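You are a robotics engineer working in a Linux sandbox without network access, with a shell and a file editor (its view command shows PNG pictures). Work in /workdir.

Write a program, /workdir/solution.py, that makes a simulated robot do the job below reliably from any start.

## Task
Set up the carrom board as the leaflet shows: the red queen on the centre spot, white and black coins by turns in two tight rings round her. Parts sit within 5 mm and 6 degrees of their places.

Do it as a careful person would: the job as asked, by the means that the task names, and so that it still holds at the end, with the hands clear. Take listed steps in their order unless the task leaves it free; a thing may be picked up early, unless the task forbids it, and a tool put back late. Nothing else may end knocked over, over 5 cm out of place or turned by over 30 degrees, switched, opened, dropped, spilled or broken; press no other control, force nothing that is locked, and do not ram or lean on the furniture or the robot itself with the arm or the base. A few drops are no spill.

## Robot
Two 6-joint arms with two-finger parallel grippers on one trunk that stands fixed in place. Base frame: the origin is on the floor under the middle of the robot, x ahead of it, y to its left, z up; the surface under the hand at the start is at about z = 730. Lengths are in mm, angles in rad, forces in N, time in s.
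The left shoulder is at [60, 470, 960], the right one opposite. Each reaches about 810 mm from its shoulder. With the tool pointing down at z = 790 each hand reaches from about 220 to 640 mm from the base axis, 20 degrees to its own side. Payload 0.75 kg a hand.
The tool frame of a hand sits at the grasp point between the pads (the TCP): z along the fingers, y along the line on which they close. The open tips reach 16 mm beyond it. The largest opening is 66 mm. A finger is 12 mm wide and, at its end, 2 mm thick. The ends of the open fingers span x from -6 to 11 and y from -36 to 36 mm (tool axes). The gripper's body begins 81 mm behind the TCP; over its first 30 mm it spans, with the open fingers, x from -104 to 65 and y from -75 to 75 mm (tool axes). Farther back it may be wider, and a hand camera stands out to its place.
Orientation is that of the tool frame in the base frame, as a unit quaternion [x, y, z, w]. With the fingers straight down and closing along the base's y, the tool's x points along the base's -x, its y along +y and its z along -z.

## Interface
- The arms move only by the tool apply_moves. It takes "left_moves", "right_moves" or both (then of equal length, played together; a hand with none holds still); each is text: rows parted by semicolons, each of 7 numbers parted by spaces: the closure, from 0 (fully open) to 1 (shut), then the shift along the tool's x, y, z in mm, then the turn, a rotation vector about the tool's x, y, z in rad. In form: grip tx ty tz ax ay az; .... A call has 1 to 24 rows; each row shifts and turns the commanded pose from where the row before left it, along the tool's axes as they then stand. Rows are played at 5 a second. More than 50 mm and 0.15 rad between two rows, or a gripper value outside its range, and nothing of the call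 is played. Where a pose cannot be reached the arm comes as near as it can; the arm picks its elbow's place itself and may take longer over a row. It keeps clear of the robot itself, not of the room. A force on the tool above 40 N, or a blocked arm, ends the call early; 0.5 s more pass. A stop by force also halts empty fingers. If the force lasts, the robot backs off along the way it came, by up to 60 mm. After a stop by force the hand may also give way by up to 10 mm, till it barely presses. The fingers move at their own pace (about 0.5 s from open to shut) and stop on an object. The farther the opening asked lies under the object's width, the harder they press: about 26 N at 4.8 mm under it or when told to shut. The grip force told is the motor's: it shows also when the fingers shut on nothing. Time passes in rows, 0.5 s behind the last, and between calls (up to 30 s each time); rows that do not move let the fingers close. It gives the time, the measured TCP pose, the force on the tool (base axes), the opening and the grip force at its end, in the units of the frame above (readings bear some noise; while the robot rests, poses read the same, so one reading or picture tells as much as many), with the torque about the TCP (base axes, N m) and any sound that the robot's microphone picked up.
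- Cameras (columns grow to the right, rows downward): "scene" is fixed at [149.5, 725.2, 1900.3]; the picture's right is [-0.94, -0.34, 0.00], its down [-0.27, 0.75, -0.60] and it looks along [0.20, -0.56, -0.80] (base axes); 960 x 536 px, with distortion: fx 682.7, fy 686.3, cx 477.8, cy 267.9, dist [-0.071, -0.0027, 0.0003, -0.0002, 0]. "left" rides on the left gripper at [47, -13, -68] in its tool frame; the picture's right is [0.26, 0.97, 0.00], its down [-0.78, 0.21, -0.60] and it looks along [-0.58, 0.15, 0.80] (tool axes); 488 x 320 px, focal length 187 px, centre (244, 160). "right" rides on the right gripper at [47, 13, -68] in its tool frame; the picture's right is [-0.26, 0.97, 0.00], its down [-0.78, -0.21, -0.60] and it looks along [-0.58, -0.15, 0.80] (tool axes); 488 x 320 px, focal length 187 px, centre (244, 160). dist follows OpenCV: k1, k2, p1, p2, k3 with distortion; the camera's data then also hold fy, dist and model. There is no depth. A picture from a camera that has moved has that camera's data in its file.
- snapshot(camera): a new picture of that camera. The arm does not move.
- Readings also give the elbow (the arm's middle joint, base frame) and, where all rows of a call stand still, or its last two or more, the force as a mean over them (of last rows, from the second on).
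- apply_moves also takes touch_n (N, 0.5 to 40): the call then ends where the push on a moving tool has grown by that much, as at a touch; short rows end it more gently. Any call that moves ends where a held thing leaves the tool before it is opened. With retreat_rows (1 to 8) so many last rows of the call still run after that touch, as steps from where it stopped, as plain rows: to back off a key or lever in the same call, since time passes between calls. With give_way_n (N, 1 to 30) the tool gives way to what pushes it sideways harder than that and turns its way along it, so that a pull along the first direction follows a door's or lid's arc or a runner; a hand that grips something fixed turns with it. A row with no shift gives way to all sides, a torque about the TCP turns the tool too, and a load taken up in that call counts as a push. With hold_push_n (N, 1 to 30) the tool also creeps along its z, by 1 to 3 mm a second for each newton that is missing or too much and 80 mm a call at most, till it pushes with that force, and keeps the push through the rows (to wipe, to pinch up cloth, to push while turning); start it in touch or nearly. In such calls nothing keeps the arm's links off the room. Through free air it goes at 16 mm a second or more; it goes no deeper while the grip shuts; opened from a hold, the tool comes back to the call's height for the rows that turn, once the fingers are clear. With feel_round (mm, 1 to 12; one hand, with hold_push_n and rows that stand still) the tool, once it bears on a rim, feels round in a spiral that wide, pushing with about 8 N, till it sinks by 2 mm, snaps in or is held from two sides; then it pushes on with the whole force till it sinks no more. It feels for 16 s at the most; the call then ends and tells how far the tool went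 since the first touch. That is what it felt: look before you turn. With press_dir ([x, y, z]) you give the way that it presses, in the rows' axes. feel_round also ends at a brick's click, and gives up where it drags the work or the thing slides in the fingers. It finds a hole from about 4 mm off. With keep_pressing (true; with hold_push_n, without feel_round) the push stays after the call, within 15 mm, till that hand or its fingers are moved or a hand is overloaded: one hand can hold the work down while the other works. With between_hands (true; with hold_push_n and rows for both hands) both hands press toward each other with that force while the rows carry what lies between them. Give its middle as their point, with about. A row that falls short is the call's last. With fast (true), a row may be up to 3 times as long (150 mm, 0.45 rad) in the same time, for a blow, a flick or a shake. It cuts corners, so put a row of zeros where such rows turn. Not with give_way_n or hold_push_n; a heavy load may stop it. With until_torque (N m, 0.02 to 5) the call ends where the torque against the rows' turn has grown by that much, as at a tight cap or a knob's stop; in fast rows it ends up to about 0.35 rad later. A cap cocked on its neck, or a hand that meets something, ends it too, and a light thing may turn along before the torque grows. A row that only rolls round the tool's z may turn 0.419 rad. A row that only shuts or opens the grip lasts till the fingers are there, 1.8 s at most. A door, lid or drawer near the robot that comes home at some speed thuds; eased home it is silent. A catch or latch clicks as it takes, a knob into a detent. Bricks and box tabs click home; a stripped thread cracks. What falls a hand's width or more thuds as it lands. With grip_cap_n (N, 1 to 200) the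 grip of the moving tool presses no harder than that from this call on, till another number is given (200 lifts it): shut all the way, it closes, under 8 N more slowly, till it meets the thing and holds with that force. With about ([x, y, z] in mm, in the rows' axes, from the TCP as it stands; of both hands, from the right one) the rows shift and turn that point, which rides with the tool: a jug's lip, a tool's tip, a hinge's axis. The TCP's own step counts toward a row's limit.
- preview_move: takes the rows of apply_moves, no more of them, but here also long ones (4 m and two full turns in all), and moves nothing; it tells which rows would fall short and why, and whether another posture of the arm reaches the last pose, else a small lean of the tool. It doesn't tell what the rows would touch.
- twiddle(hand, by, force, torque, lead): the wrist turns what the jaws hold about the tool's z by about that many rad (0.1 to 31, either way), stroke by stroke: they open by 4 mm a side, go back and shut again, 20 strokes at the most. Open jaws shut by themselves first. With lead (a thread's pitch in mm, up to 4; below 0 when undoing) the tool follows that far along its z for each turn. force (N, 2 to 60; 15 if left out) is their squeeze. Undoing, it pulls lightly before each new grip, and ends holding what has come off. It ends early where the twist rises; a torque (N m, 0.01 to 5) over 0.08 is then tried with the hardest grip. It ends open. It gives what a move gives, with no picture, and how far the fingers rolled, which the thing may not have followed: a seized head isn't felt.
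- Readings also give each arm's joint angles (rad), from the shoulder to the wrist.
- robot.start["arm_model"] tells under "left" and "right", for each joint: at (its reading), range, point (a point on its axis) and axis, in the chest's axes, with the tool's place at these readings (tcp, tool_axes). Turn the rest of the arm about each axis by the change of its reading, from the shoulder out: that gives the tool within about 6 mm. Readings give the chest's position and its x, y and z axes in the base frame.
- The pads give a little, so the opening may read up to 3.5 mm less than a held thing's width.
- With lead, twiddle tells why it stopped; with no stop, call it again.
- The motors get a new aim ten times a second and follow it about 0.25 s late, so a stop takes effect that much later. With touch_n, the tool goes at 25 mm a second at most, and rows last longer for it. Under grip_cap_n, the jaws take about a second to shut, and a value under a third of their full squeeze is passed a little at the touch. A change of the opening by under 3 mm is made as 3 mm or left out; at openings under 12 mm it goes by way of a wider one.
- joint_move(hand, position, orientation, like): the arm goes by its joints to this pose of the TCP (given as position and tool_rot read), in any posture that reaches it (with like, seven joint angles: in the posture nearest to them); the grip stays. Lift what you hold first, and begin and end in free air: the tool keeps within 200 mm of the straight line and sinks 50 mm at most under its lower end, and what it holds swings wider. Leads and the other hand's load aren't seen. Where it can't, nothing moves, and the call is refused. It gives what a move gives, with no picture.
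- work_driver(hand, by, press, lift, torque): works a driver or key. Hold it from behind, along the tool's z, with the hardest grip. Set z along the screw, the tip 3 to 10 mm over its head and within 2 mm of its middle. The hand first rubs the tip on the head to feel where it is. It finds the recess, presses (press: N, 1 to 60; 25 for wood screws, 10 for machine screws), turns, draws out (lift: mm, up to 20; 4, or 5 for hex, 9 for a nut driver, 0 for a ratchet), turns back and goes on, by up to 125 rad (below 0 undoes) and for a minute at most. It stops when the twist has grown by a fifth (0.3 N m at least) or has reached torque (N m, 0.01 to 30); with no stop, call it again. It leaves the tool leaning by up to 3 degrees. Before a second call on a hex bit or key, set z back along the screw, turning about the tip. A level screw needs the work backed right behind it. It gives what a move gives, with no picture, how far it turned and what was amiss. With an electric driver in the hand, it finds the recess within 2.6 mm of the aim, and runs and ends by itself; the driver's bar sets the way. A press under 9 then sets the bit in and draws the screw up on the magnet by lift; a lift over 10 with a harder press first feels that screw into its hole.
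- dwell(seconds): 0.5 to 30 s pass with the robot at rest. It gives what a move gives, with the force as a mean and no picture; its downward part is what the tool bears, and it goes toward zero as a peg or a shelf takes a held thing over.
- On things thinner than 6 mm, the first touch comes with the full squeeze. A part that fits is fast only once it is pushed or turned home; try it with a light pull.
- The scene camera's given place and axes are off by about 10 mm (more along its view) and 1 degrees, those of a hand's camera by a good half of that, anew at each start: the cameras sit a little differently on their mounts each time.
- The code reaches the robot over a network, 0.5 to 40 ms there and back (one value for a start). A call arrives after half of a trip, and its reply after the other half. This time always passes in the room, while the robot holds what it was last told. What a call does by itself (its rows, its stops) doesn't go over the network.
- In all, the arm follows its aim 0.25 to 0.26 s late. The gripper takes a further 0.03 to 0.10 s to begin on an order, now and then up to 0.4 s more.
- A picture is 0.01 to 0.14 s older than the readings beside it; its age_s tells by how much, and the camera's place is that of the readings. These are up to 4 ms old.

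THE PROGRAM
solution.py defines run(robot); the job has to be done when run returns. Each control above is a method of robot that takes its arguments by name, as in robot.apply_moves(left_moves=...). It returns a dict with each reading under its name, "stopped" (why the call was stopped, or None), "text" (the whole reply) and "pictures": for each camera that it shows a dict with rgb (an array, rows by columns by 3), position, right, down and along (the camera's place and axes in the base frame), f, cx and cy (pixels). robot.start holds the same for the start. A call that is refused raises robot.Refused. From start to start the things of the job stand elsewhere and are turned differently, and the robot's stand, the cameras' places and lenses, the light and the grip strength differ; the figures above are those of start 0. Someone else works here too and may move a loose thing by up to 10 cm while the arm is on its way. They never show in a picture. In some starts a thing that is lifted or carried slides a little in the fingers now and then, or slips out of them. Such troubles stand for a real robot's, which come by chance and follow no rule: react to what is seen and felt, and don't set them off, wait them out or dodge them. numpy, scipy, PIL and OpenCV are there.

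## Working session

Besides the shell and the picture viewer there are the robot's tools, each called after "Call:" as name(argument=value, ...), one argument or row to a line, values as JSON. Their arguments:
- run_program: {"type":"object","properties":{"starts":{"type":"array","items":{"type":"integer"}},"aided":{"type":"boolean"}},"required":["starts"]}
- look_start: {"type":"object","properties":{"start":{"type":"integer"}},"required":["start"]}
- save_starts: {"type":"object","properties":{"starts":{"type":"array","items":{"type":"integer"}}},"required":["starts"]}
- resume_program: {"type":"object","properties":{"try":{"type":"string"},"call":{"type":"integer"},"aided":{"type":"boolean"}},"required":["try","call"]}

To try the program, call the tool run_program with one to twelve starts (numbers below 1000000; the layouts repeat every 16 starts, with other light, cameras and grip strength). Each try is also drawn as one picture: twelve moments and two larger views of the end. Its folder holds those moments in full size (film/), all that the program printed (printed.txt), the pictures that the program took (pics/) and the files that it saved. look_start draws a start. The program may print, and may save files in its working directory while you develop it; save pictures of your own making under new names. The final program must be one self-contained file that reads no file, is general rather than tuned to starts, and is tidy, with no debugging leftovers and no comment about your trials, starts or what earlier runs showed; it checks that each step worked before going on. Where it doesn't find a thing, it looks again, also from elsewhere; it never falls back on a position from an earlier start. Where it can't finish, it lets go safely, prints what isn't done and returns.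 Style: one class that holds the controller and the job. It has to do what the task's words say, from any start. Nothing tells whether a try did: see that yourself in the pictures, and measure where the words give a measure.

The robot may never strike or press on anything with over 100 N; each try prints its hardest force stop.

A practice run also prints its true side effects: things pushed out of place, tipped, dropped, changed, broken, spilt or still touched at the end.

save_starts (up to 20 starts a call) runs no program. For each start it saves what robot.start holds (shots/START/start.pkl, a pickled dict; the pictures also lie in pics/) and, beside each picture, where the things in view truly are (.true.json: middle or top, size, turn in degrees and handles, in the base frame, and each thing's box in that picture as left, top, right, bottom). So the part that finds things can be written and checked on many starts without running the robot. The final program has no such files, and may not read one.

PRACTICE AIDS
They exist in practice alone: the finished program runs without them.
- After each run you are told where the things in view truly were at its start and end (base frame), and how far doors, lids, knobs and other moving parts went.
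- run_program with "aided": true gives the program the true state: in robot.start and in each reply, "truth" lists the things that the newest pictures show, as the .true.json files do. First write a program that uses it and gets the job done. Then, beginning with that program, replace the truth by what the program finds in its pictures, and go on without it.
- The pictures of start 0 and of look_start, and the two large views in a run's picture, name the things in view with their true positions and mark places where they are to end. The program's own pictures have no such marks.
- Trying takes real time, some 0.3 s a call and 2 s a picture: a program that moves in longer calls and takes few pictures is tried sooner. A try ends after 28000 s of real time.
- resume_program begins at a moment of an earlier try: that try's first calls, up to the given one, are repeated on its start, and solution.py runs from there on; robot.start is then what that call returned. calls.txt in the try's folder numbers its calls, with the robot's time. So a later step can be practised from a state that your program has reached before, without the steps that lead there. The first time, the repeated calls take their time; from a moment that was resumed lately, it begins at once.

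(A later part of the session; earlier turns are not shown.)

```bash
cd /workdir/src; cat p3.py
```

```text
    # ---- Moving

    @staticmethod
    def orientation(bearing, tilt):
        """Fingers leaning towards bearing, the camera on their far side."""
        return turn([0, 0, bearing]) @ turn([0, np.pi - tilt, 0]) @ turn([0, 0, np.pi])

    def stance(self, hand, angles=None):
        """The hand's pose as x, y, z of its heel, bearing and tilt."""
        tool = self.tool(hand, angles)
        return np.r_[transform(tool, HEEL), np.arctan2(tool[0, 1], -tool[1, 1]), np.arccos(-tool[2, 2])]

    def tool_at(self, stance):
        rotation = self.orientation(*stance[3:])
        return pose(stance[:3] - rotation @ HEEL, rotation)

    def shoulder(self, hand):
        return transform(self.base(), self.chest + self.model[hand]["point"][1])

    def azimuth(self, hand, point):
        way = point[:2] - self.shoulder(hand)[:2]
        return np.arctan2(way[1], way[0])

    def stretch(self, hand, stance):
        """How far the wrist would be from the shoulder."""
        return np.linalg.norm(transform(self.tool_at(stance), (0, 0, -WRIST_TO_TCP)) - self.shoulder(hand))

    def reach(self, hand):
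        return REACH + 200 * min(0.0, self.state[OFFSET[hand], SHOULDER])

    def straight_bearing(self, hand, point):
        """The bearing with which the hand reaches farthest."""
        return self.azimuth(hand, point) + SIDE[hand] * LEAST_SWING

    def least_tilt(self, hand, point, bearing):
        """The least tilt at which the hand reaches a coin at this point, or None."""
        for tilt in np.arange(LEAST_TILT, MOST_TILT + 1e-3, 0.01):
            heel = point - GRIP_OFFSET * heading(bearing)
            if self.stretch(hand, np.r_[heel, bearing, tilt]) < self.reach(hand):
                return tilt
        return None

    def easy_bearing(self, hand, point):
        """Close in, the fingers lean across the arm, or they would line up with the forearm."""
        across = np.interp(distance(point, self.shoulder(hand)), (280, 600), (1.05, 0.35))
        return self.azimuth(hand, point) + SIDE[hand] * across

    def easy_stance(self, hand, point, tilt=0.0):
        """A stance at this point with the wrist well within its range."""
        bearing = self.easy_bearing(hand, point)
        return np.r_[point, bearing, max(tilt, self.least_tilt(hand, point, bearing) or MOST_TILT)]

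    @staticmethod
    def descend_error(error, angles, free):
        """Damped Newton steps on the free joints."""
        angles = np.array(angles, float)
        for _ in range(40):
            now = error(angles)
            if np.abs(now).max() < 0.02:
                break
            jacobian = np.stack([error(angles + d) - now for d in 1e-5 * np.eye(6)[free]], 1) / 1e-5
            step = np.linalg.solve(jacobian.T @ jacobian + 4 * np.eye(len(free)), jacobian.T @ now)
            angles[free] -= step * min(1, 0.3 / np.abs(step).max())
        return angles

    def solve(self, hand, stance, seed=(0.3, 0.3, 1.5, 0.2, 1.0, 2.6)):
        """The true joint angles for a stance, turned or drawn in if it is out of reach."""
        bearing = SIDE[hand] * max(SIDE[hand] * stance[3], SIDE[hand] * self.straight_bearing(hand, stance))
        goal = self.tool_at(np.r_[stance[:3], bearing, stance[4]])
        outward = transform(goal, (0, 0, -WRIST_TO_TCP)) - self.shoulder(hand)
        goal[:3, 3] -= outward * max(0, 1 - (self.reach(hand) + 3) / np.linalg.norm(outward))
        return self.descend_error(
            lambda angles: step_between(goal, self.tool(hand, angles)) * (200, 200, 200, 1, 1, 1),
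            seed, list(range(6)))

    def swing(self, hand, angles, point, keep_shoulder=False):
        """The angles that bring the heel to a point nearby with the fewest and smoothest joints."""
        outward = WRIST if abs(angles[FOREARM]) < 0.5 and angles[ELBOW] < 1.6 else ELBOW
        free = [WAIST, outward] if keep_shoulder else [WAIST, outward, SHOULDER]
        return self.descend_error(lambda q: (self.heel(hand, q) - point)[:len(free)], angles, free)

    def lag(self, hand, angles, way):
        """How far each joint's aim must lie from where friction and load will let it stop.

        A joint that is to stand still is aimed at the middle of its slack,
        but for the shoulder, whose slack is too wide to cross for nothing.
        """
        lever = distance(self.heel(hand, angles), self.shoulder(hand)) / 500
        rising = np.array([2.5, -5, -2, 3.5, 3.5, 3.5]) / 1000 + self.extra_lag[hand][0]
        falling = np.array([-2.5, -12 - 31 * lever, -13, -3.5, -3.5, -3.5]) / 1000 + self.extra_lag[hand][1]
        still = (rising + falling) / 2
        still[SHOULDER] = rising[SHOULDER] - 0.006
        return np.select([way > 0, way < 0], [rising, falling], still)

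    def rows_to(self, hand, goal):
        """Rows that take the commanded pose to goal."""
        step = step_between(self.command[hand], goal)
        count = int(max(np.linalg.norm(step[:3]) / 0.14, np.linalg.norm(step[3:]) / 48)) + 1
        rows = []
        for _ in range(count):
            axes = self.command[hand][:3, :3]
            rows.append(np.r_[step[3:] @ axes, step[:3] @ axes] / count)
            self.command[hand] = shifted(self.command[hand], step / count)
        return rows

    def take_reading(self, hand, reading):
        moved = np.abs(np.array(reading[hand + "_joint angles"])[JOINTS] - self.joints(hand)).max()
        self.reading = reading
        self.state[PLAY[hand]] = 0
        self.loosen(PLAY[hand], ARM_SIGMA[2])
        rows = np.arange(6) + 6 * OFFSET[hand]
        self.covariance[rows, rows] += (0.0015 * moved) ** 2

    def order(self, hand, control, /, **arguments):
        """Use one of the robot's controls; if it is refused or stopped, the commanded pose is lost."""
        try:
            self.take_reading(hand, control(**arguments))
            trouble = self.reading["stopped"] or "out of reach" in self.reading["text"] and "a move fell short"
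        except self.robot.Refused as refusal:
            trouble = refusal
        if trouble:
            self.command[hand] = None
            raise Interrupted(f"the {hand} arm: {trouble}")

    def play(self, hand, rows):
        closure = 1 - self.opening[hand] / FULL_OPEN
        lines = [" ".join(f"{value:.6f}" for value in (closure, *row)) for row in rows]
        for first in range(0, len(lines), 24):
            self.order(hand, self.robot.apply_moves, **{hand + "_moves": ";".join(lines[first:first + 24])})

    def drive(self, hand, path, learn=True):
        """Run through these true joint angles, each joint aimed past its friction."""
        here = self.true_joints(hand)
        offset = here - self.joints(hand)
        lowest, highest = np.transpose(self.model[hand]["range"])[:, JOINTS] + [[0.004], [-0.004]]
        rows, travel = [], np.zeros(6)
        for angles in path:
            move = angles - here
            way = np.sign(move) * (np.abs(move) > 2e-4)
            usual = self.lag(hand, angles, way)
            same = way == self.way[hand]
            local = self.aim[hand] - (here - offset) - self.lag(hand, here, self.way[hand])
            local = np.where(same | (way == 0), local, np.clip(local, -0.004, 0.004))
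            self.aim[hand] = np.clip(angles - offset + usual + np.exp(-np.abs(move) / 0.02) * local, lowest, highest)
            rows += self.rows_to(hand, self.forward(hand, self.aim[hand]))
            self.way[hand], here, travel = way, angles, move + same * travel
        self.play(hand, rows + [np.zeros(6)])
        if learn:
            surprise = np.clip(self.aim[hand] - self.joints(hand) - usual, -0.008, 0.008)
            self.extra_lag[hand] += 0.15 * surprise * [travel > 0.015, travel < -0.015]

    @staticmethod
    def divided(start, end, step):
        count = int(np.max(np.abs(end - start) / step)) + 1
        return list(np.linspace(start, end, count + 1)[1:])

    def route(self, hand, stances):
        """Joint angles along straight lines through these stances."""
        path, here = [self.true_joints(hand)], self.stance(hand)
        for stance in stances:
            for between in self.divided(here, stance, np.array([28, 28, 15, 0.1, 0.08])):
                path += self.divided(path[-1], self.solve(hand, between, path[-1]), 0.11)
            here = stance
        return path[1:]

    def over(self, hand, stance):
        """Stances that lead to this one at a height clear of the frame."""
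        here = self.stance(hand)
        start, end = here.copy(), stance.copy()
        start[2], end[2] = max(here[2], TRAVEL_HEIGHT), max(stance[2], TRAVEL_HEIGHT)
        return [start] * int(here[2] < TRAVEL_HEIGHT - 12) + [end] + [stance] * int(stance[2] < TRAVEL_HEIGHT)

    def travel(self, hand, stance):
        self.drive(hand, self.route(hand, self.over(hand, stance)))

    def arrive(self, hand, way, stance, short, height):
        """Follow a way and end short of a stance and above it, where nudges can take over."""
        path = self.route(hand, way)
        point = stance[:3] - short * heading(stance[3]) + (0, 0, height)
        goal = self.swing(hand, self.solve(hand, stance, path[-1]), point)
        self.drive(hand, path + self.divided(path[-1], goal, 0.05))

    def approach(self, hand, stance, short, height):
        """Arrive from above."""
        above = stance + np.r_[(0, 0, height + 16) - (short + 8) * heading(stance[3]), 0, 0]
        self.arrive(hand, self.over(hand, above), stance, short, height)

    def nudge(self, hand, point, pace=0.025, learn=True):
        """A short, exact move of the heel; the shoulder is spared a slight rise, as it sticks."""
        here = self.true_joints(hand)
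        goal = self.swing(hand, here, point)
        if -0.005 < goal[SHOULDER] - here[SHOULDER] < 0:
            goal = self.swing(hand, here, point, keep_shoulder=True)
        self.drive(hand, self.divided(here, goal, pace), learn)

    def withdraw(self, hand, short, height):
        """Draw the hand up and back, after taking up the shoulder's slack."""
        here, stance = self.true_joints(hand), self.stance(hand)
        path = [here - slack * np.eye(6)[SHOULDER] for slack in (0.001, 0.002)]
        for fraction in (0.06, 0.13, 0.22, 0.35, 0.6, 1):
            point = stance[:3] + fraction * (-short * heading(stance[3]) + (0, 0, height))
            path.append(self.swing(hand, path[-1], point))
        self.drive(hand, path)

    def set_opening(self, hand, opening):
        self.opening[hand] = opening
        self.play(hand, [np.zeros(6)] * 2)

    def jump(self, hand, stance):
        """Go to a stance by the joints, which also sets the commanded pose anew."""
        angles = self.solve(hand, stance) - self.state[OFFSET[hand]]
        goal = self.forward(hand, angles)
        self.order(hand, self.robot.joint_move, hand=hand, position=goal[:3, 3].tolist(),
                   orientation=Rotation.from_matrix(goal[:3, :3]).as_quat().tolist(),
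                   like=np.insert(angles, 2, 0).tolist())
        self.command[hand], self.aim[hand], self.way[hand] = goal, angles, np.zeros(6)

    def rise(self, hand):
        """Go straight up from wherever a step broke off."""
        if self.command[hand] is not None:
            self.withdraw(hand, 0, max(5, TRAVEL_HEIGHT - self.heel(hand)[2]))
            return
        self.command[hand] = self.forward(hand, self.joints(hand))
        rows = []
        for _ in range(4):
            rows += self.rows_to(hand, shifted(self.command[hand], np.array([0, 0, 0, 0, 0, 20.0])))
        self.play(hand, rows)
        self.jump(hand, self.easy_stance(hand, at_height(self.heel(hand), max(self.heel(hand)[2], 80))))

    def use(self, hand):
        """Give this hand the board to itself."""
        other = HANDS[hand == "left"]
        if other in self.calibrated:
            self.park(other)
        self.active = hand

    def park(self, hand):
        if distance(self.heel(hand), PARKING[hand]) > 30 and SIDE[hand] * self.heel(hand)[1] > -300 \
                or self.heel(hand)[2] < 60:
            self.active = hand
            self.travel(hand, self.easy_stance(hand, PARKING[hand]))
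```

```bash
cd /workdir/src; cat p4.py; cat dbg.py
```

```text
    # ---- Keeping track of the coins

    def note_coins(self, view, middle, span):
        """Bring the list of coins up to date with what a picture shows."""
        found, kept = self.find_coins(view, middle, span), []
        for coin in self.coins:
            same = [new for new in found if distance(coin.at, new.at) < 22]
            for new in same:
                new.failures = coin.failures
            outline = self.rings(view, coin.at, [RADIUS])
            in_view = sample(view.clear, outline).mean() > 0.85 and distance(coin.at, middle) < span - 5
            if not same and (coin.upright or not in_view or self.colour(view, coin.at) == coin.kind):
                kept.append(coin)
        self.coins = kept + found
        return found

    def forget(self, coin):
        self.coins = [other for other in self.coins if other is not coin]
        self.last_seen[coin.kind] = coin.at

    def refit(self, view, coin, slack=12.0):
        """Measure a coin anew from close by."""
        level = self.floor_level(coin.at)
        if coin.upright:
            seen = [at for at in self.find_patches(view, coin.kind) if distance(at, coin.at) < 20]
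        else:
            fits = self.find_coins(view, coin.at, slack, 0.0) or [self.fit_coin(view, at_height(coin.at, level), 2.0)]
            seen = [fit.at for fit in fits if fit and fit.kind == coin.kind]
        if not seen:
            self.forget(coin)
            raise Interrupted(f"a {coin.kind} coin is no longer where it was seen")
        coin.at = seen[0]

    def look_over(self, point, height=110.0):
        """Look at the coins round a point with the hand on that side."""
        hand = "left" if point[1] > 150 else "right"
        self.use(hand)
        if not self.held[hand]:
            self.opening[hand] = FULL_OPEN
        self.travel(hand, self.easy_stance(hand, at_height(point - 25 * heading(self.easy_bearing(hand, point)), height)))
        view = self.look(hand)
        self.note_coins(view, point, 1.5 * height)
        return view

    def inspect(self):
        """Measure the pattern; if the board is not where it was, find it and all coins anew."""
        if not self.look_over(np.zeros(3), 90.0).on_board:
            self.coins = []
            self.loosen(BASE, [*BASE_SIGMA[:2], 0.2, 60, 60, 0.5])
            self.search_board()
            self.look_over(np.zeros(3), 90.0)

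    def count(self, kind):
        return sum(coin.kind == kind for coin in self.coins)

    def search(self, kind):
        """Look for coins of a kind till all are known: first for flat ones, then for ones on edge."""
        start, views = self.last_seen[kind], []
        for point in [start, *sorted(LOOKOUTS, key=lambda point: distance(point, start))]:
            views.append(self.look_over(point))
            if self.count(kind) >= self.stock[kind]:
                return
        checked = []
        for point in (point for view in views for point in self.find_patches(view, kind)):
            if len(checked) < 8 and all(distance(point, other) > 25 for other in checked):
                checked.append(point)
                patches = self.find_patches(self.look_over(point, 60.0), kind)
                self.coins += [new_coin(kind, at, 0.0, True) for at in patches if distance(at, point) < 20][:1]
                if self.count(kind) >= self.stock[kind]:
                    return
        self.stock[kind] = self.count(kind)

    def laid(self, place):
        """The coin that lies on this place or nearly, or None."""
        return next((coin for coin in self.coins if coin.kind == place.kind and not coin.upright
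                     and distance(coin.at, place.at) < 14), None)

    def loose_coins(self):
        laid = [self.laid(place) for place in self.places]
        return [coin for coin in self.coins if not any(coin is other for other in laid)]

    def room_along(self, start, end, moving=None):
        """How near the middle of any other coin a straight way comes."""
        return min([distance_from_way(coin.at, start, end) for coin in self.coins if coin is not moving] + [99.0])

    # ---- Handling one coin

    def clearance(self, stance, others):
        """The least gap between the open hand and the frame, the robot's stand or these coins."""
        fingers = [(x, side * (PICK_OPENING / 2 + y), z) for side in (-1, 1)
                   for back, front, y, z in ((-6, 5, 2, 16), (-8, 7, 6, 8), (-10, 10, 13, -8)) for x in (back, 0, front)]
        body = [(-112, y, z) for y in (-25, 25) for z in (-120, -85)]
        points = transform(self.tool_at(stance), fingers + body)
        in_base = transform(np.linalg.inv(self.base()), points)
        middle = (FRAME_INNER + FRAME_OUTER) / 2
        gaps = [np.maximum(np.abs(off_centre(points) - middle) - (FRAME_OUTER - middle), points[:, 2] - FRAME_TOP),
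                np.maximum(in_base[:, 0] - STAND_FRONT, in_base[:, 2] - STAND_TOP)]
        gaps += [np.maximum(distance(points, coin.at) - RADIUS, points[:, 2] - coin.at[2] - THICKNESS)
                 for coin in others]
        return np.min(gaps)

    def plan_grip(self, hand, coin):
        """The best stance in which to grip a coin and its clearance, or None.

        After a failure the fingers close along one or the other side of the
        trays, in case they met a rim.
        """
        others = [other for other in self.coins if other is not coin and distance(other.at, coin.at) < 70]
        wanted = (self.easy_bearing(hand, coin.at), SIDE[hand] * np.pi / 2, 0.0)[coin.failures % 3]
        plans = []
        for swing in np.arange(LEAST_SWING, 1.75, 0.08):
            bearing = self.azimuth(hand, coin.at) + SIDE[hand] * swing
            tilt = self.least_tilt(hand, coin.at, bearing)
            if tilt:
                stance = np.r_[coin.at - GRIP_OFFSET * heading(bearing), bearing, tilt]
                room = self.clearance(stance, others)
                plans.append((2 * abs(bearing - wanted) + 5 * tilt - min(room, 6), stance, room))
        return min(plans, key=lambda plan: plan[0])[1:] if plans else None

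    def pick(self, hand, coin, stance):
        """Grip a coin by its edge and lift it."""
        forward = heading(stance[3])
        coin.failures += 1
        self.use(hand)
        self.opening[hand] = PICK_OPENING
        self.approach(hand, stance, 10, 36 if coin.upright else 30)
        self.refit(self.look(hand), coin)
        self.nudge(hand, coin.at - (GRIP_OFFSET + 5) * forward + (0, 0, 11))
        for attempt in range(5):
            if not coin.upright:
                self.refit(self.look(hand), coin)
            miss = coin.at - GRIP_OFFSET * forward - self.heel(hand)
            if abs(miss @ forward) < 2.3 and distance(miss, (0, 0)) < 3.2 and miss[2] > -1.8 or attempt == 4:
                break
            self.nudge(hand, self.heel(hand) + miss - 0.2 * (miss @ forward) * forward - (0, 0, 1), 0.02, learn=False)
        if distance(miss, (0, 0)) > 5 or miss[2] < -4:
            raise Interrupted(f"the fingers did not get down round a {coin.kind} coin")
        self.set_opening(hand, 0.0)
        if not self.holding(hand):
            raise Interrupted(f"the fingers missed a {coin.kind} coin")
        self.forget(coin)
        self.held[hand] = SimpleNamespace(kind=coin.kind, upright=coin.upright, tilt=stance[4])
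        self.withdraw(hand, 4, self.carry_height(coin.at) - min(coin.at[2], self.heel(hand)[2]))

    def holding(self, hand):
        return self.opening[hand] == 0 and self.width(hand) > 3.5

    def carry_height(self, point):
        """Coins are carried low, where a fall does least harm, but clear of what lies in the way."""
        if abs(off_centre(point) - (FRAME_INNER + FRAME_OUTER) / 2) < 65:
            return FRAME_TOP + 13
        below = [coin.at[2] + (2 * RADIUS if coin.upright else THICKNESS)
                 for coin in self.loose_coins() if distance(coin.at, point) < 65]
        return max(below + [0.0]) + 12

    def carry(self, hand, stance):
        """Take the held coin to just above a stance, past the pockets and round the pattern."""
        here, forward = self.stance(hand), heading(stance[3])
        lane = 14.0
        if distance(stance, (0, 0)) < RING_ROAD:
            lane = max(lane, stance[:3] @ forward + np.sqrt(RING_ROAD ** 2 - np.cross(stance[:3], forward)[2] ** 2))
        entry = stance[:3] - lane * forward
        angles = [(np.arctan2(y, x) - LAY_BEARING) % (2 * np.pi) + LAY_BEARING for x, y in (here[:2], entry[:2])]
        radii = np.clip([distance(here, (0, 0)), distance(entry, (0, 0))], RING_ROAD, 175)
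        if distance(here, (0, 0)) > 190:
            off_diagonal = angles[0] % (np.pi / 2) - np.pi / 4
            angles[0] += np.copysign(max(0.0, 0.38 - abs(off_diagonal)), off_diagonal)
        count = int(abs(angles[1] - angles[0]) / 0.19) + 2
        arc = np.linspace(*radii, count)[:, None] * heading(np.linspace(*angles, count))
        corners = [at_height(here, 0), *arc, stance[:3] - 14 * forward]
        points = [point for start, end in zip(corners, corners[1:]) if distance(start, end) > 3
                  for point in self.divided(start, end, 27)]
        turning = np.minimum(1, np.arange(1, len(points) + 1) / max(1, len(points) - lane / 27))
        way = [np.r_[at_height(point, self.carry_height(point)), here[3:] + share * (stance[3:] - here[3:])]
               for point, share in zip(points, turning)]
        self.arrive(hand, way, stance, 7, 10)

    def set_down(self, hand, spot, bearing):
        """Carry the held coin to a spot on the board and let go; the fingers stay round it."""
        held = self.held[hand]
        tilt = max(held.tilt, self.least_tilt(hand, spot, bearing) or MOST_TILT)
        stance = np.r_[spot - GRIP_OFFSET * heading(bearing), bearing, tilt]
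        self.carry(hand, stance)
        if not self.look(hand).on_board:
            raise Interrupted("the board is not where it was")
        for _ in range(3):
            if self.heel(hand)[2] > 1.5 and not held.upright:
                self.nudge(hand, stance[:3], learn=False)
        if not self.holding(hand):
            raise Interrupted(f"a {held.kind} coin slipped from the fingers")
        if held.upright:
            self.tip_out(hand)
        else:
            self.set_opening(hand, PICK_OPENING)
        self.held[hand] = None
        self.coins.append(new_coin(held.kind, at_height(self.heel(hand) + GRIP_OFFSET * heading(bearing), 0), 1.0))
        return self.coins[-1]

    def tip_out(self, hand):
        """Let go of a coin that was gripped on edge with the hand leaning, so that it falls flat."""
        level = self.command[hand]
        bearing = self.stance(hand)[3]
        lean = 0.55 * SIDE[hand] * heading(bearing) - 0.28 * heading(bearing + np.pi / 2)
        self.play(hand, self.rows_to(hand, shifted(level, np.r_[lean, 0, 0, 3])))
        self.set_opening(hand, PICK_OPENING)
        self.play(hand, self.rows_to(hand, shifted(self.command[hand], np.array([0, 0, 0, 0, 0, 30.0])))
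                  + self.rows_to(hand, shifted(level, np.array([0, 0, 0, 0, 0, 30.0]))))
        self.aim[hand] = self.aim[hand] - (0, 0.05, 0, 0, 0, 0)

    def put_aside(self, hand):
        """Set the held coin down on a free spot that both hands reach."""
        spot = max(RELAYS, key=lambda spot: min(self.room_along(spot, spot), 58))
        self.use(hand)
        coin = self.set_down(hand, spot, self.easy_bearing(hand, spot))
        self.withdraw(hand, 10, 36)
        self.refit(self.look(hand), coin)

    def lay(self, place):
        """Set the held coin down short of its place and push it home ahead of the narrowed fingers."""
        bearing = np.interp(distance(place.at, self.shoulder("right")), (690, 735),
                            (LAY_BEARING, self.straight_bearing("right", place.at)))
        forward, short = heading(bearing), 22.0
        while (self.least_tilt("right", place.at - short * forward, bearing) or np.pi) > self.held["right"].tilt + 0.05:
            short += 2
        coin = self.set_down("right", place.at - short * forward, bearing)
        for _ in range(3):
            self.nudge("right", coin.at - (PUSH_OFFSET + 5) * forward + (0, 0, 1.5), 0.05)
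            self.refit(self.look("right"), coin)
            if (coin.at - self.heel("right")) @ forward > PUSH_OFFSET + 0.5:
                break
        self.opening["right"] = NARROW_OPENING
        self.nudge("right", at_height(self.heel("right"), min(self.heel("right")[2], 0.0)), learn=False)
        ahead = PUSH_OFFSET * forward
        for _ in range(12):
            left = (place.at - coin.at) @ forward
            if left < 0.9:
                break
            goal = place.at - max(0.0, 0.3 * left - 0.6, left - 30) * forward
            self.nudge("right", at_height(goal - ahead, 0), np.clip(left / 900, 0.005, 0.025), learn=False)
            coin.at = at_height(self.heel("right") + ahead, 0)
            self.refit(self.look("right"), coin)
            ahead = at_height(coin.at - self.heel("right"), 0)
        self.withdraw("right", 25, 30)
        self.inspect()

    def can_drag(self, point):
        return self.least_tilt("right", point, self.straight_bearing("right", point)) is not None

    def drag(self, coin, target):
        """Draw a coin over the board with the fingertips resting on its top."""
        far = distance(coin.at, self.shoulder("right")) > 640
        bearing = (self.straight_bearing if far else self.easy_bearing)("right", coin.at)
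        seat = (0, 0, THICKNESS) - GRIP_OFFSET * heading(bearing)
        stance = np.r_[coin.at + seat, bearing, self.least_tilt("right", coin.at, bearing) or MOST_TILT]
        coin.failures += 1
        self.use("right")
        self.opening["right"] = NARROW_OPENING
        self.approach("right", stance, 14, 22)
        for short, height in ((5, 7), (1.5, -2.5)):
            self.refit(self.look("right"), coin)
            self.nudge("right", coin.at + seat - short * heading(bearing) + (0, 0, height), 0.02, learn=False)
        step = np.zeros(3)
        for _ in range(12):
            coin.at = coin.at + step
            self.refit(self.look("right"), coin)
            left = distance(coin.at, target)
            if left < 1.0 or distance(coin.at + seat, self.heel("right")) > 9:
                break
            before = self.heel("right")
            self.nudge("right", before + at_height((target - coin.at) * min(0.85, 25 / left), -1.5),
                       np.clip(left / 600, 0.005, 0.03), learn=False)
            step = at_height(self.heel("right") - before, 0)
        self.withdraw("right", 0, 30)
        self.inspect()

    # ---- The job

    def in_base(self, point):
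        return transform(self.base(), point)

    def search_board(self):
        """Look for the board from several places within the right hand's reach."""
        for point in ((470, -190, 910), (430, -120, 880), (500, -300, 900), (400, -20, 900), (380, -250, 950)):
            self.travel("right", self.easy_stance("right", self.in_base(point), 0.56))
            if self.find_board(self.picture("right"), 3):
                return
        raise Unfinished("the board was not found")

    def calibrate(self, hand):
        """Learn the camera's mount from the fingertips and the joints' offsets from the board."""
        self.use(hand)
        edges = []
        for point in CALIBRATION[hand][:2]:
            self.travel(hand, self.easy_stance(hand, np.array(point)))
            for opening in (FULL_OPEN, 46, 28):
                self.set_opening(hand, opening)
                view = self.picture(hand)
                edges += self.fingertip_edges(view, -1) + self.fingertip_edges(view, 1)
        if not self.fit_mount(view, edges):
            raise Unfinished(f"the {hand} fingertips were not made out")
        self.opening[hand], found = PICK_OPENING, False
        for point in CALIBRATION[hand][2:]:
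            self.travel(hand, self.easy_stance(hand, np.array(point), 0.45))
            found = found and self.look(hand).on_board or self.find_board(self.picture(hand), 2)
        if not found:
            raise Unfinished(f"the {hand} hand's camera did not find the board")
        self.calibrated.append(hand)

    def prepare(self):
        for hand in HANDS:
            self.active = hand
            self.jump(hand, self.easy_stance(hand, self.in_base((420, -SIDE[hand] * 400, 930))))
        self.search_board()
        for hand in reversed(HANDS):
            self.calibrate(hand)
        self.last_seen = {kind: np.array([-90.0, -350.0 if kind == "black" else 350.0, 0.0]) for kind in self.stock}

    def fetch(self, coins):
        """Pick up the handiest of these coins; which hand has it, or None if none can be gripped."""
        for coin in sorted(coins, key=lambda coin: (coin.failures, off_centre(coin.at) > FRAME_INNER,
                                                    coin.support < 0.6, -coin.at[0])):
            hands = ("right", "left") if coin.at[1] < 170 else ("left",)
            plans = [(hand, *plan) for hand in hands for plan in [self.plan_grip(hand, coin)] if plan]
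            if not plans:
                continue
            hand, stance, room = next((plan for plan in plans if plan[2] > 0), plans[0])
            if room < 0 and coin.at[2] > -2 and not coin.upright and coin.failures < 2 and hand == "right":
                self.clear_away(coin)
                return None
            self.pick(hand, coin, stance)
            return hand
        raise Unfinished("a coin lies out of reach")

    def clear_away(self, coin):
        """Draw a coin to a free spot outside the ring road."""
        spots = [radius * heading(angle) for radius in (150, 180) for angle in np.arange(2.0, 6.0, 0.1)]

        def cost(spot):
            start = coin.at + 6 * (spot - coin.at) / (distance(spot, coin.at) + 1e-9)
            return (distance(spot, coin.at) - 20 * min(self.room_along(start, spot, coin), 33)
                    - 10 * min(self.room_along(spot, spot, coin), 55) + 300 * (distance(spot, coin.at) < 20))

        self.drag(coin, min(filter(self.can_drag, spots), key=cost))

    def obstacles(self, place):
        """The coins in the way of filling a place: loose ones near the pattern and laid ones behind it."""
        forward = heading(LAY_BEARING)
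        empty = [other.at for other in self.places if not self.laid(other)]
        loose = [coin for coin in self.loose_coins() if distance(coin.at, empty).min() < 33
                 or distance(coin.at, (0, 0)) < RING_ROAD + 20 and coin.at @ forward < 40]
        behind = [self.laid(other) for other in self.places
                  if self.laid(other) and (place.at - other.at) @ forward > 0.45 * distance(place.at, other.at)]
        return loose + behind

    def advance(self):
        """Do what is needed next; False once nothing is."""
        if len(self.calibrated) < len(HANDS):
            self.prepare()
        for hand in HANDS:
            if self.held[hand]:
                self.put_aside(hand)
        for kind in ("black", "white", "red"):
            if self.count(kind) < self.stock[kind]:
                self.search(kind)
        upright = [coin for coin in self.coins if coin.upright]
        if upright:
            self.fetch(upright)
            return True
        empty = [place for place in self.places if not self.laid(place)]
        if empty:
            place = empty[0]
            spares = [coin for coin in self.loose_coins() if coin.kind == place.kind]
            for coin in spares:
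                if distance(coin.at, place.at) < 60 and self.room_along(coin.at, place.at, coin) > 26 \
                        and coin.failures < 3:
                    self.drag(coin, place.at)
                    return True
            obstacles = [coin for coin in self.obstacles(place) if coin.failures < 8]
            if obstacles:
                self.clear_away(min(obstacles, key=lambda coin: coin.at @ heading(LAY_BEARING)))
                return True
        off = [other for other in self.places if self.laid(other) and other.repairs < 4
               and distance(self.laid(other).at, other.at) > 2.6 + 0.3 * other.repairs and self.can_drag(other.at)]
        if off:
            worst = max(off, key=lambda other: distance(self.laid(other).at, other.at))
            worst.repairs += 1
            self.drag(self.laid(worst), worst.at)
        elif not empty:
            return False
        elif not spares:
            self.stock[place.kind] += 1
            self.search(place.kind)
            if not any(coin.kind == place.kind for coin in self.loose_coins()):
                raise Unfinished(f"a {place.kind} coin was not found")
        elif self.fetch(spares) == "right":
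            self.lay(place)
        return True

    def recover(self):
        """After a step broke off: get clear, and see what became of the coins."""
        hand = self.active
        spot = at_height(self.heel(hand), 0)
        if self.held[hand] and not self.holding(hand):
            self.last_seen[self.held[hand].kind], self.held[hand] = spot, None
        self.rise(hand)
        if len(self.calibrated) == len(HANDS):
            self.look_over(spot)
            self.inspect()

    def set_up(self):
        shaken = False
        try:
            for _ in range(150):
                try:
                    if shaken:
                        self.recover()
                    shaken = False
                    if not self.advance():
                        break
                except Interrupted as reason:
                    print(reason)
                    shaken = True
        except Unfinished as reason:
            print(reason)
        for hand in HANDS:
            self.park(hand)


def run(robot):
    Carrom(robot).set_up()


import pickle, time, traceback, sys
np.set_printoptions(precision=1,suppress=True,linewidth=220,sign=' ')
class Counted:
    def __init__(s,r): s.r=r;s.n=0;s.start=r.start;s.Refused=r.Refused;s.truth=None
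    def __getattr__(s,k):
        f=getattr(s.r,k)
        def g(**kw):
            s.n+=1;x=f(**kw)
            if k=='snapshot': s.truth=x.get('truth')
            return x
        return g
class Dbg(Carrom):
    def __init__(s,r):
        s.f=open('log.txt','w');s.V=[];s.phase='';s.t0=time.time();s.ev=[];super().__init__(r)
    def L(s,*a):
        print(s.robot.n,*a,file=s.f,flush=True)
    def picture(s,h):
        v=super().picture(h);s.V.append(dict(n=s.robot.n,hand=h,phase=s.phase,f=v.focal,fits=[],width=s.width(h),q=s.joints(h),held=s.held[h] and s.held[h].kind,truth=s.robot.truth));s.rec(v);return v
    def rec(s,v):
        s.V[-1].update(camera=v.camera,on=v.on_board,tool=s.tool(v.hand),mount=s.mount(v.hand),state=s.state.copy(),coins=[(c.kind,c.at) for c in s.coins])
    def look(s,h):
        a=s.heel(h);v=super().look(h);s.rec(v);st=s.stance(h)
        s.L('   look',int(v.on_board),'heel',st[:3],np.degrees(st[3:]),'corr',st[:3]-a);return v
    def find_board(s,v,least):
        ok=super().find_board(v,least);s.rec(v);s.L('find_board',ok,s.state[BASE][2:]*[57.3,1,1,1]);return ok
    def fit_mount(s,v,E):
        ok=super().fit_mount(v,E);s.L('mount',ok,s.mount(v.hand)[:3,3],np.array([(project(v,s.mount(v.hand),p)-u)@n for p,u,n in E]));return ok
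    def fit_coin(s,v,guess,*a,**k):
        c=super().fit_coin(v,guess,*a,**k)
        if c: s.V[-1]['fits'].append((c.kind,guess,c.at,c.support))
        return c
    def refit(s,v,coin,*a):
        s.V[-1]['refit']=(coin.kind,coin.at,a);super().refit(v,coin,*a);d=coin.at-s.heel(v.hand);b=s.stance(v.hand)[3];F=s.V[-1]['fits']
        s.L('     coin',coin.at,'rel',np.array([d@heading(b),d@heading(b+np.pi/2),d[2]]),'sup %.2f'%(F and F[0][3] or 0))
    def note_coins(s,v,*a):
        s.V[-1]['note']=a;F=super().note_coins(v,*a);s.L('     seen',' '.join('%s%.1f,%.1f,%.0f(%.1f)'%(k.kind[0],*k.at,k.support) for k in F));return F
    def errs(s):
        return ' '.join('%s%.1f'%(p.kind[0],distance(s.laid(p).at,p.at)) if s.laid(p) else '-' for p in s.places)
    def inspect(s):
        s.phase='inspect';super().inspect();s.L('STATE',s.errs(),'| loose',''.join(sorted(c.kind[0] for c in s.loose_coins())))
    def drive(s,h,path,learn=True):
        q0=s.true_joints(h);super().drive(h,path,learn);q=s.true_joints(h)
        s.L('  drive',h[0],len(path),'goal',s.heel(h,path[-1]),'err',s.heel(h)-s.heel(h,path[-1]),'dq',np.round(1e3*(path[-1]-q0)).astype(int),'lag',np.round(1e3*(s.aim[h]-s.joints(h))).astype(int))
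    def set_opening(s,h,w):
        super().set_opening(h,w);s.L('  opening',h[0],w,s.width(h),s.reading[h+'_grip_force'])
    def order(s,h,/,*a,**k):
        try: super().order(h,*a,**k)
        except Interrupted as e:
            s.L('STOP',str(e)[:90],s.heel(h));raise
    def pick(s,h,coin,st):
        s.phase='pick';s.L('PICK',h,coin.kind,coin.at,np.degrees(st[3:]),'up'*coin.upright,'t',s.reading['clock'],round(time.time()-s.t0));super().pick(h,coin,st)
    def advance(s):
        if s.robot.n>LIMIT: raise SystemExit
        return super().advance()
    def lay(s,p):
        s.phase='lay';s.L('LAY',p.at);super().lay(p)
    def put_aside(s,h):
        s.phase='aside';s.L('ASIDE',h);super().put_aside(h)
    def drag(s,c,t):
        s.phase='drag';s.L('DRAG',c.kind,c.at,t);s.ev.append('drag%d'%s.robot.n);super().drag(c,t)
    def search(s,k):
        s.phase='search';s.L('SEARCH',k,s.count(k),s.last_seen[k]);s.ev.append('search%d'%s.robot.n);super().search(k)
    def recover(s):
        s.phase='recover';s.L('RECOVER');s.ev.append('recover%d'%s.robot.n);super().recover()
def run(robot):
    c=Dbg(Counted(robot))
    try: c.set_up()
    except SystemExit: pass
    except BaseException: traceback.print_exc(file=sys.stdout)
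    pickle.dump(c.V,open('views.pkl','wb'))
    print('calls',c.robot.n,'real',round(time.time()-c.t0),'err',c.errs(),'|',*c.ev)
```

```bash
cd /workdir; ls runs | tail -12; cat src/lg.sh; cat src/pic.py; cat src/ed.py; grep -n "DRAG" runs/016_start6/log.txt | head -20; grep -n "DRAG" runs/016_start8/log.txt | head -20
```

```text
011_start1
012_start3
012_start9
013_start3
013_start9
014_start3
014_start9
015_start9
016_start2
016_start6
016_start8
016_start9
#!/bin/bash
# lg.sh run from to
awk -v a=$2 -v b=$3 '$1>=a && $1<=b' /workdir/runs/$1/log.txt | sed -E 's/ +/ /g; s/\[ /[/g; s/ \]/]/g' | cut -c1-${4:-200}
import sys,pickle,os,glob
sys.path.insert(0,'/workdir/dev')
exec(open('/workdir/src/p1.py').read()+open('/workdir/src/p2.py').read()+open('/workdir/src/p3.py').read()+open('/workdir/src/p4.py').read())
from sheet import sheet
np.set_printoptions(precision=2,suppress=True,linewidth=180)
def views(run):
    V=pickle.load(open(f'/workdir/runs/{run}/views.pkl','rb'))
    F=sorted([f for f in glob.glob(f'/workdir/runs/{run}/pics/*.png') if '/000_' not in f],key=lambda f:int(os.path.basename(f).split('_')[0]))
    for v,f in zip(V,F): v['file']=f
    return {v['n']:v for v in V if 'file' in v}
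def rgb(run,v): return cv2.imread(v['file'])[...,::-1].copy()
def replay(run,v):
    c=Carrom.__new__(Carrom);c.marks,c.mark_normals,c.mark_kinds=board_marks()
    c.robot=SimpleNamespace(snapshot=lambda camera:{'pictures':{camera:dict(rgb=rgb(run,v),f=v['f'],cx=244,cy=160)}})
    c.camera=lambda h:v['camera'];c.mount=lambda h:v['mount'];c.width=lambda h:v['width'];c.tool=lambda h:v['tool']
    c.queen_laid=True;c.coins=[SimpleNamespace(kind=k,at=a) for k,a in v['coins']];c.held={v['hand']:None}
    return c,c.picture(v['hand'])
def dots(im,U,col,k,o):
    for u in U:
        cv2.circle(im,tuple(int(x) for x in np.clip((u-o+.5)*k-.5,-9,9999).round()),1 if k>2 else 0,col,-1)
if __name__=='__main__':
    run=sys.argv[1];V=views(run);ims=[];mode=sys.argv[2]
    k,o,sz,cols={'z':(3,np.array([140,20]),(200,170),3),'f':(1,np.array([0,0]),(488,320),4),'m':(2,np.array([110,0]),(260,200),3)}[mode[0]]
    for n in sys.argv[3:]:
        for n in([m for m in V if int(n.split('-')[0])<=m<=int(n.split('-')[-1])]):
            v=V[n];c,view=replay(run,v)
            im=cv2.resize(rgb(run,v)[o[1]:o[1]+sz[1],o[0]:o[0]+sz[0]],None,fx=k,fy=k,interpolation=cv2.INTER_CUBIC)
            if 'o' in mode:
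                for kind,g,at,s in v['fits']:
                    if at is not None: dots(im,c.rings(view,at,[14.3])[:,0],{'white':(0,0,255),'black':(255,255,0),'red':(0,255,255)}[kind],k,o)
                if v['on']: dots(im,project(view,view.camera,c.marks),(0,255,0),k,o)
            cv2.putText(im,str(n),(5,im.shape[0]-8),0,0.7,(0,255,255),2);ims.append(im)
    sheet(ims,min(cols,len(ims)))
def sub(f,*pairs):
    s=open(f).read()
    for a,b in pairs:
        assert s.count(a)==1,(f,a,s.count(a))
        s=s.replace(a,b)
    open(f,'w').write(s)
def cut(f,a,b,new):
    s=open(f).read();assert s.count(a)==1,(a,s.count(a));i=s.index(a);j=s.index(b,i+1) if b else len(s)
    open(f,'w').write(s[:i]+new+s[j:])
103:93 DRAG white [19.2 37.3 -0.1] [ 30.8  53.3   0. ]
124:106 DRAG white [25.2 45.5 -0.1] [ 30.8  53.3   0. ]
154:125 DRAG white [ 15.2 -24.6  -0. ] [  83.2 -124.8    0. ]
336:252 DRAG white [ 34.1 -39.9  -0. ] [  95.2 -115.9    0. ]
357:265 DRAG white [ 14.  -21.2   0. ] [ 61.6   0.    0. ]
369:272 DRAG white [ 34.9 -43.1  -0. ] [  95.2 -115.9    0. ]
390:285 DRAG white [ 35.5 -43.5  -0. ] [  95.2 -115.9    0. ]
411:298 DRAG white [ 16.  -23.4  -0. ] [ 61.6   0.    0. ]
423:305 DRAG white [ 15.9 -23.7  -0. ] [ 61.6   0.    0. ]
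435:312 DRAG white [ 15.8 -24.1  -0. ] [ 61.6   0.    0. ]
447:319 DRAG white [ 36.8 -45.2  -0. ] [  95.2 -115.9    0. ]
468:332 DRAG white [ 58.8 -69.1  -0. ] [  95.2 -115.9    0. ]
486:343 DRAG white [ 68.4 -80.3   0. ] [  95.2 -115.9    0. ]
504:354 DRAG white [ 79.  -93.3  -0. ] [  95.2 -115.9    0. ]
723:505 DRAG white [ 16.1 -25.   -0. ] [  42.5 -143.8    0. ]
788:549 DRAG white [-26.2   8.8  -0. ] [-15.4  26.7   0. ]
806:560 DRAG white [-26.2   9.   -0. ] [-15.4  26.7   0. ]
833:577 DRAG white [ 15.8 -24.7  -0. ] [  42.5 -143.8    0. ]
845:584 DRAG white [ 17.3 -24.5  -0. ] [  42.5 -143.8    0. ]
857:591 DRAG white [ 15.6 -24.7  -0. ] [  42.5 -143.8    0. ]
96:88 DRAG white [19.9 34.6 -0.1] [ 30.8  53.3   0. ]
117:101 DRAG white [22.9 39.1 -0.1] [ 30.8  53.3   0. ]
138:114 DRAG white [26.2 42.9 -0.1] [ 30.8  53.3   0. ]
159:127 DRAG white [27.2 44.3 -0.1] [ 30.8  53.3   0. ]
204:156 DRAG white [30.7 56.6 -0. ] [ 30.8  53.3   0. ]
390:286 DRAG white [ 49.3 -22.1  -0.1] [ 61.6   0.    0. ]
411:299 DRAG white [ 53.3 -16.3  -0.1] [ 61.6   0.    0. ]
432:312 DRAG white [ 56.1 -12.9  -0.1] [ 61.6   0.    0. ]
453:325 DRAG white [59.4 -8.9 -0. ] [ 61.6   0.    0. ]
474:338 DRAG white [61.2 -6.9 -0. ] [ 61.6   0.    0. ]
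501:355 DRAG white [62.2 -3.2 -0. ] [ 61.6   0.    0. ]
611:430 DRAG black [ 46.3  29.3   0. ] [ 46.2  26.7   0. ]
1003:703 DRAG white [-24.2 -43.4  -0. ] [ -73.5 -130.7    0. ]
1024:716 DRAG white [-23.1 -42.4   0. ] [ -73.5 -130.7    0. ]
1045:729 DRAG white [-23.2 -43.2   0. ] [ -73.5 -130.7    0. ]
1066:742 DRAG white [-24.4 -44.7  -0. ] [ -73.5 -130.7    0. ]
1087:755 DRAG white [-24.4 -45.7  -0. ] [ -73.5 -130.7    0. ]
1108:768 DRAG white [-25.4 -46.1  -0. ] [ -73.5 -130.7    0. ]
1129:781 DRAG white [-26.4 -48.5   0. ] [ -73.5 -130.7    0. ]
1150:794 DRAG white [-26.5 -49.7  -0. ] [ -73.5 -130.7    0. ]
```

```bash
cd /workdir; src/lg.sh 016_start8 88 160 170
```

```text
88 look 1 heel [-16.7 -18.5 91.] [50.4 18.9] corr [-0.5 0.3 0.1]
88 seen w19.9,34.6,-0(1.0)
88 STATE - - - - - - - - - - - - - - - - - - - | loose bbbbbbbbbrwwwwwwwww
88 DRAG white [19.9 34.6 -0.1] [30.8 53.3 0.]
89 drive r 9 goal [5.2 21.8 29.9] err [1.2 -0.8 -0.8] dq [63 308 -400 -93 129 274] lag [5 -10 -7 -6 -1 2]
90 look 1 heel [7.1 20.4 28.7] [41. 15.4] corr [0.7 -0.6 -0.4]
90 coin [19.5 34.6 -0.1] rel [18.6 2.6 -28.8] sup 0.62
91 drive r 4 goal [11.6 27.7 14.9] err [-1.4 -0.6 -0.9] dq [7 27 0 0 -61 0] lag [3 -8 -1 3 -10 -3]
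92 look 1 heel [10.7 26.4 13.8] [41.1 16.9] corr [0.5 -0.6 -0.2]
92 coin [19.5 34.6 -0.] rel [12. 0.4 -13.8] sup 0.47
93 drive r 2 goal [14.2 30. 5.5] err [-1.5 -1.6 1.1] dq [2 17 0 0 -40 0] lag [5 -3 -3 1 -16 -3]
94 look 1 heel [13.2 29. 7.5] [41.1 17.9] corr [0.5 0.6 0.9]
94 coin [19.7 34.7 -0.] rel [8.6 -0. -7.5] sup 0.47
95 drive r 4 goal [22.6 44.9 6.] err [-0.7 -1.4 1.9] dq [14 12 0 0 -93 0] lag [5 -3 4 1 -20 -3]
96 look 1 heel [22.3 42.7 7.5] [41.5 21.9] corr [0.4 -0.8 -0.4]
96 RECOVER
97 drive r 8 goal [22.3 42.7 42.] err [-2. 0.4 -3.1] dq [-1 -58 0 0 55 0] lag [-2 -56 -1 3 2 -5]
98 drive r 5 goal [7.2 22.7 110.] err [0.9 0.1 -0.8] dq [-38 -128 0 71 200 -229] lag [-3 -52 -17 6 11 -6]
99 look 1 heel [7.6 23.5 109.7] [52.1 19.2] corr [-0.5 0.7 0.6]
99 seen 
100 drive r 5 goal [-15.8 -19.4 90.] err [0.4 -0.2 0.1] dq [-44 -177 403 24 -217 -56] lag [-2 -51 3 2 -7 -3]
101 look 1 heel [-15.6 -19.7 89.9] [50.6 18.9] corr [-0.2 -0.1 -0.2]
101 seen w22.9,39.1,-0(1.0)
101 STATE - - - - - - - - - - - - - - - - - - - | loose bbbbbbbbbrwwwwwwwww
101 DRAG white [22.9 39.1 -0.1] [30.8 53.3 0.]
102 drive r 8 goal [8.3 26.2 29.9] err [0.3 0.1 -1.8] dq [67 312 -408 -88 115 277] lag [2 -15 0 1 -5 -2]
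103 look 1 heel [9.8 25.6 28.5] [41.3 16.4] corr [1.2 -0.7 0.4]
103 coin [22.6 38.8 -0.1] rel [18.4 1.4 -28.6] sup 0.70
104 drive r 4 goal [14.8 31.9 14.9] err [-3. -1.9 -3.3] dq [5 27 0 0 -61 0] lag [4 -11 1 0 -12 -4]
105 look 1 heel [11.7 30. 11.] [41.3 17.5] corr [-0.1 0. -0.5]
105 coin [22.6 38.7 -0.1] rel [13.9 -0.7 -11.1] sup 0.45
106 drive r 3 goal [17.3 34.1 5.4] err [-0.9 0. 2.6] dq [1 13 0 0 -47 0] lag [3 -8 8 0 -20 -4]
107 look 1 heel [16.4 33.7 7.4] [41.3 18.9] corr [0. -0.4 -0.6]
107 coin [23.7 39.8 -0.] rel [9.5 -0.2 -7.4] sup 0.45
108 drive r 3 goal [22.4 45.2 5.9] err [0.2 -2.5 1.6] dq [11 9 0 0 -64 0] lag [6 -2 1 0 -9 0]
109 look 1 heel [22. 42.9 7.3] [41.7 21.7] corr [-0.6 0.2 -0.3]
109 RECOVER
110 drive r 8 goal [22. 42.9 42.] err [-0.6 1.4 -0.3] dq [-1 -59 0 0 55 0] lag [-2 -54 -1 3 3 -4]
111 drive r 5 goal [7. 22.9 110.] err [-0.5 0.9 -1.] dq [-37 -129 10 67 195 -224] lag [-5 -55 -10 7 2 -10]
112 look 1 heel [6. 24.8 109.6] [52.1 18.9] corr [-0.5 1. 0.7]
112 seen 
113 drive r 5 goal [-15.8 -19.4 90.] err [1.4 -0.2 -1.] dq [-47 -179 408 24 -225 -61] lag [-3 -59 14 4 -15 -7]
114 look 1 heel [-14.9 -19.3 89.6] [50.5 18.7] corr [-0.5 0.3 0.6]
114 seen w26.2,42.9,-0(1.0)
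114 STATE w11.4 - - - - - - - - - - - - - - - - - - | loose bbbbbbbbbrwwwwwwww
114 DRAG white [26.2 42.9 -0.1] [30.8 53.3 0.]
115 drive r 8 goal [11.6 30. 29.9] err [1.7 -0.3 -0.8] dq [68 313 -407 -81 90 270] lag [1 -11 -7 6 4 -6]
116 look 1 heel [13.2 29.6 28.8] [41.3 17.7] corr [-0.1 -0. -0.3]
116 coin [25.8 42.7 -0.1] rel [18.1 1.5 -28.9] sup 0.58
117 drive r 4 goal [17.9 35.8 14.9] err [-0.9 -0.7 -5.3] dq [5 27 0 0 -61 0] lag [2 -16 -2 5 -2 -8]
118 look 1 heel [17.5 34.7 9.9] [41.3 19.3] corr [0.5 -0.3 0.3]
118 coin [25.8 42.9 -0.1] rel [11.6 0.6 -9.9] sup 0.47
119 drive r 2 goal [20.6 38.2 5.4] err [-0.1 0.1 2.5] dq [3 10 0 0 -32 0] lag [3 -13 8 5 -18 -8]
120 look 1 heel [20.1 38.3 7.4] [41.4 20.3] corr [-0.3 -0.1 -0.5]
120 coin [25.9 42.8 -0.] rel [7.3 -0.4 -7.5] sup 0.37
121 drive r 3 goal [24.3 47.2 5.9] err [-0.3 -0.5 1.6] dq [9 8 0 0 -49 0] lag [4 -7 3 -1 -9 -1]
122 look 1 heel [24.5 46.1 7.5] [41.8 22.6] corr [0.5 -0.6 -0.]
122 RECOVER
123 drive r 8 goal [24.5 46.1 42.] err [-1. -0. -0.1] dq [-1 -58 0 0 55 0] lag [-1 -57 7 3 -6 -4]
124 drive r 5 goal [9.5 26.1 110.] err [0.8 0.8 0.3] dq [-34 -113 -23 60 218 -215] lag [-3 -55 -9 3 5 -6]
125 look 1 heel [9.5 27.6 109.9] [52.4 19.1] corr [-0.8 0.8 -0.4]
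125 seen 
126 drive r 5 goal [-15.8 -19.4 90.] err [1.5 0. 0.1] dq [-47 -204 456 22 -244 -60] lag [-3 -54 4 5 -3 -6]
127 look 1 heel [-14.4 -18.8 91.] [50.7 19.2] corr [-0.2 0.6 0.9]
127 seen w27.2,44.3,-0(1.0)
127 STATE w9.7 - - - - - - - - - - - - - - - - - - | loose bbbbbbbbbrwwwwwwww
127 DRAG white [27.2 44.3 -0.1] [30.8 53.3 0.]
128 drive r 9 goal [12.6 31.4 29.9] err [2.1 -0.8 -0.6] dq [67 318 -412 -76 91 270] lag [4 -16 5 0 -5 5]
129 look 1 heel [14.3 30.4 28.3] [41.7 18.] corr [-0.3 -0.3 -1.]
129 coin [26.7 44. -0.1] rel [18.4 2. -28.4] sup 0.60
130 drive r 4 goal [18.8 37.1 14.9] err [-3.3 0.3 -3.8] dq [6 26 0 0 -61 0] lag [1 -14 6 2 -10 0]
131 look 1 heel [16.1 37.1 11.7] [41.9 19.4] corr [0.6 -0.3 0.5]
131 coin [26.7 44. -0.1] rel [12.5 -1.9 -11.7] sup 0.48
132 drive r 3 goal [21.5 39.4 5.4] err [-1. -0.7 1.9] dq [-1 14 0 0 -42 0] lag [-3 -8 7 0 -16 0]
133 look 1 heel [20.7 37.8 7.] [41.6 20.6] corr [0.2 -0.9 -0.3]
133 coin [28.8 45. -0.1] rel [10.8 -0. -7.1] sup 0.40
134 drive r 3 goal [22.4 45. 5.5] err [1.8 -3.2 1.] dq [8 6 0 0 -32 0] lag [7 -6 7 5 -12 -4]
135 look 1 heel [24.4 41.9 7.] [41.6 22.] corr [0.2 0.1 0.5]
135 coin [32.6 48.5 -0.1] rel [10.6 -0.5 -7.1] sup 0.48
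136 drive r 1 goal [22.8 46. 5.5] err [1.6 -1.4 1.5] dq [7 3 0 0 -8 0] lag [9 -7 13 7 -15 -9]
137 look 1 heel [24.5 44.4 7.] [41.5 22.2] corr [0.1 -0.2 -0.]
137 coin [32.9 51.7 -0.] rel [11.2 -0.1 -7.] sup 0.45
138 drive r 1 goal [22.7 45.8 5.5] err [2.2 -1. 1.8] dq [3 2 0 0 2 0] lag [11 -3 9 7 4 -5]
139 look 1 heel [24.6 44.8 6.7] [41.7 22.4] corr [-0.3 0. -0.6]
139 coin [33. 52. -0.] rel [11.1 -0.2 -6.8] sup 0.40
140 drive r 1 goal [22.8 45.9 5.2] err [1.6 -1.4 1.3] dq [3 2 0 0 3 0] lag [13 -1 7 7 6 -4]
141 look 1 heel [24.3 45. 6.7] [41.8 22.4] corr [-0.1 0.5 0.2]
141 coin [32.7 51.9 -0.] rel [10.9 -0.4 -6.8] sup 0.40
142 drive r 1 goal [22.7 46.2 5.2] err [1. -0.6 1.3] dq [3 2 0 0 1 0] lag [12 0 7 7 7 -4]
143 look 1 heel [24.1 45.4 6.7] [41.9 22.4] corr [0.4 -0.3 0.2]
143 coin [32.4 52.3 -0.] rel [10.8 -0.4 -6.8] sup 0.38
144 drive r 1 goal [22.7 46.3 5.2] err [0.7 -0.8 2.2] dq [2 2 0 0 1 0] lag [13 1 11 7 1 -4]
145 look 1 heel [22.8 45.5 6.5] [42. 22.1] corr [-0.6 0. -0.9]
145 coin [32.3 52.3 -0.] rel [11.6 -1.3 -6.6] sup 0.40
146 drive r 1 goal [21.5 46.4 5.] err [1.1 -0.6 2.2] dq [2 2 0 0 0 0] lag [13 2 11 7 -1 -4]
147 look 1 heel [22.5 45.8 6.5] [42. 22.1] corr [-0.1 -0. -0.7]
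147 coin [32. 52.6 -0.] rel [11.6 -1.4 -6.6] sup 0.40
148 drive r 1 goal [21.4 46.5 5.] err [1.5 -0.4 2.3] dq [2 2 0 0 0 0] lag [14 3 11 7 2 -4]
149 look 1 heel [22.3 46.1 6.4] [42. 22.1] corr [-0.6 0. -0.9]
149 coin [31.9 52.8 -0.] rel [11.6 -1.3 -6.5] sup 0.40
150 drive r 1 goal [21.4 46.5 4.9] err [1.1 -0.7 1.1] dq [1 2 0 0 0 0] lag [15 4 7 7 5 -4]
151 look 1 heel [22.2 46.3 6.2] [42. 22.2] corr [-0.2 0.6 0.2]
151 coin [31.8 53. -0.] rel [11.6 -1.4 -6.3] sup 0.40
152 drive r 1 goal [21.4 46.6 4.7] err [0.5 0.4 1.1] dq [1 2 0 0 0 0] lag [13 5 6 7 7 -4]
153 look 1 heel [22.1 46.8 6.3] [42.1 22.2] corr [0.3 -0.2 0.5]
153 coin [31.6 53.4 -0.] rel [11.5 -1.4 -6.3] sup 0.40
154 drive r 8 goal [22.1 46.8 36.3] err [-2.8 1.8 -2.9] dq [-1 -51 0 0 49 0] lag [-2 -60 7 2 -3 -4]
155 drive r 6 goal [-15.8 -19.4 90.] err [1.1 0.4 2.] dq [-86 -326 426 80 -23 -271] lag [-3 -49 -1 3 7 -5]
156 look 1 heel [-14.9 -18.5 92.] [50.5 19.4] corr [-0.3 0.4 -0.1]
156 seen w30.7,56.6,-0(0.7)
156 STATE w3.3 - - - - - - - - - - - - - - - - - - | loose bbbbbbbbbrwwwwwwww
156 DRAG white [30.7 56.6 -0.] [30.8 53.3 0.]
157 drive r 9 goal [16.2 43.5 30.] err [2.1 -1.2 0.5] dq [77 326 -415 -65 41 258] lag [2 -12 -3 0 -1 1]
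158 look 1 heel [18.6 42. 30.5] [42.3 21.1] corr [0.3 -0.3 0.]
158 coin [30.2 56.8 -0.] rel [18.5 3.2 -30.5] sup 0.52
159 drive r 4 goal [22.4 49.8 15.] err [0.2 0.3 0.] dq [8 31 0 0 -66 0] lag [4 -10 2 2 -4 -3]
160 look 1 heel [22. 50.5 14.6] [42.4 23.1] corr [-0.6 0.4 -0.4]
160 coin [30.3 57.1 -0.] rel [10.6 -0.8 -14.6] sup 0.35
```

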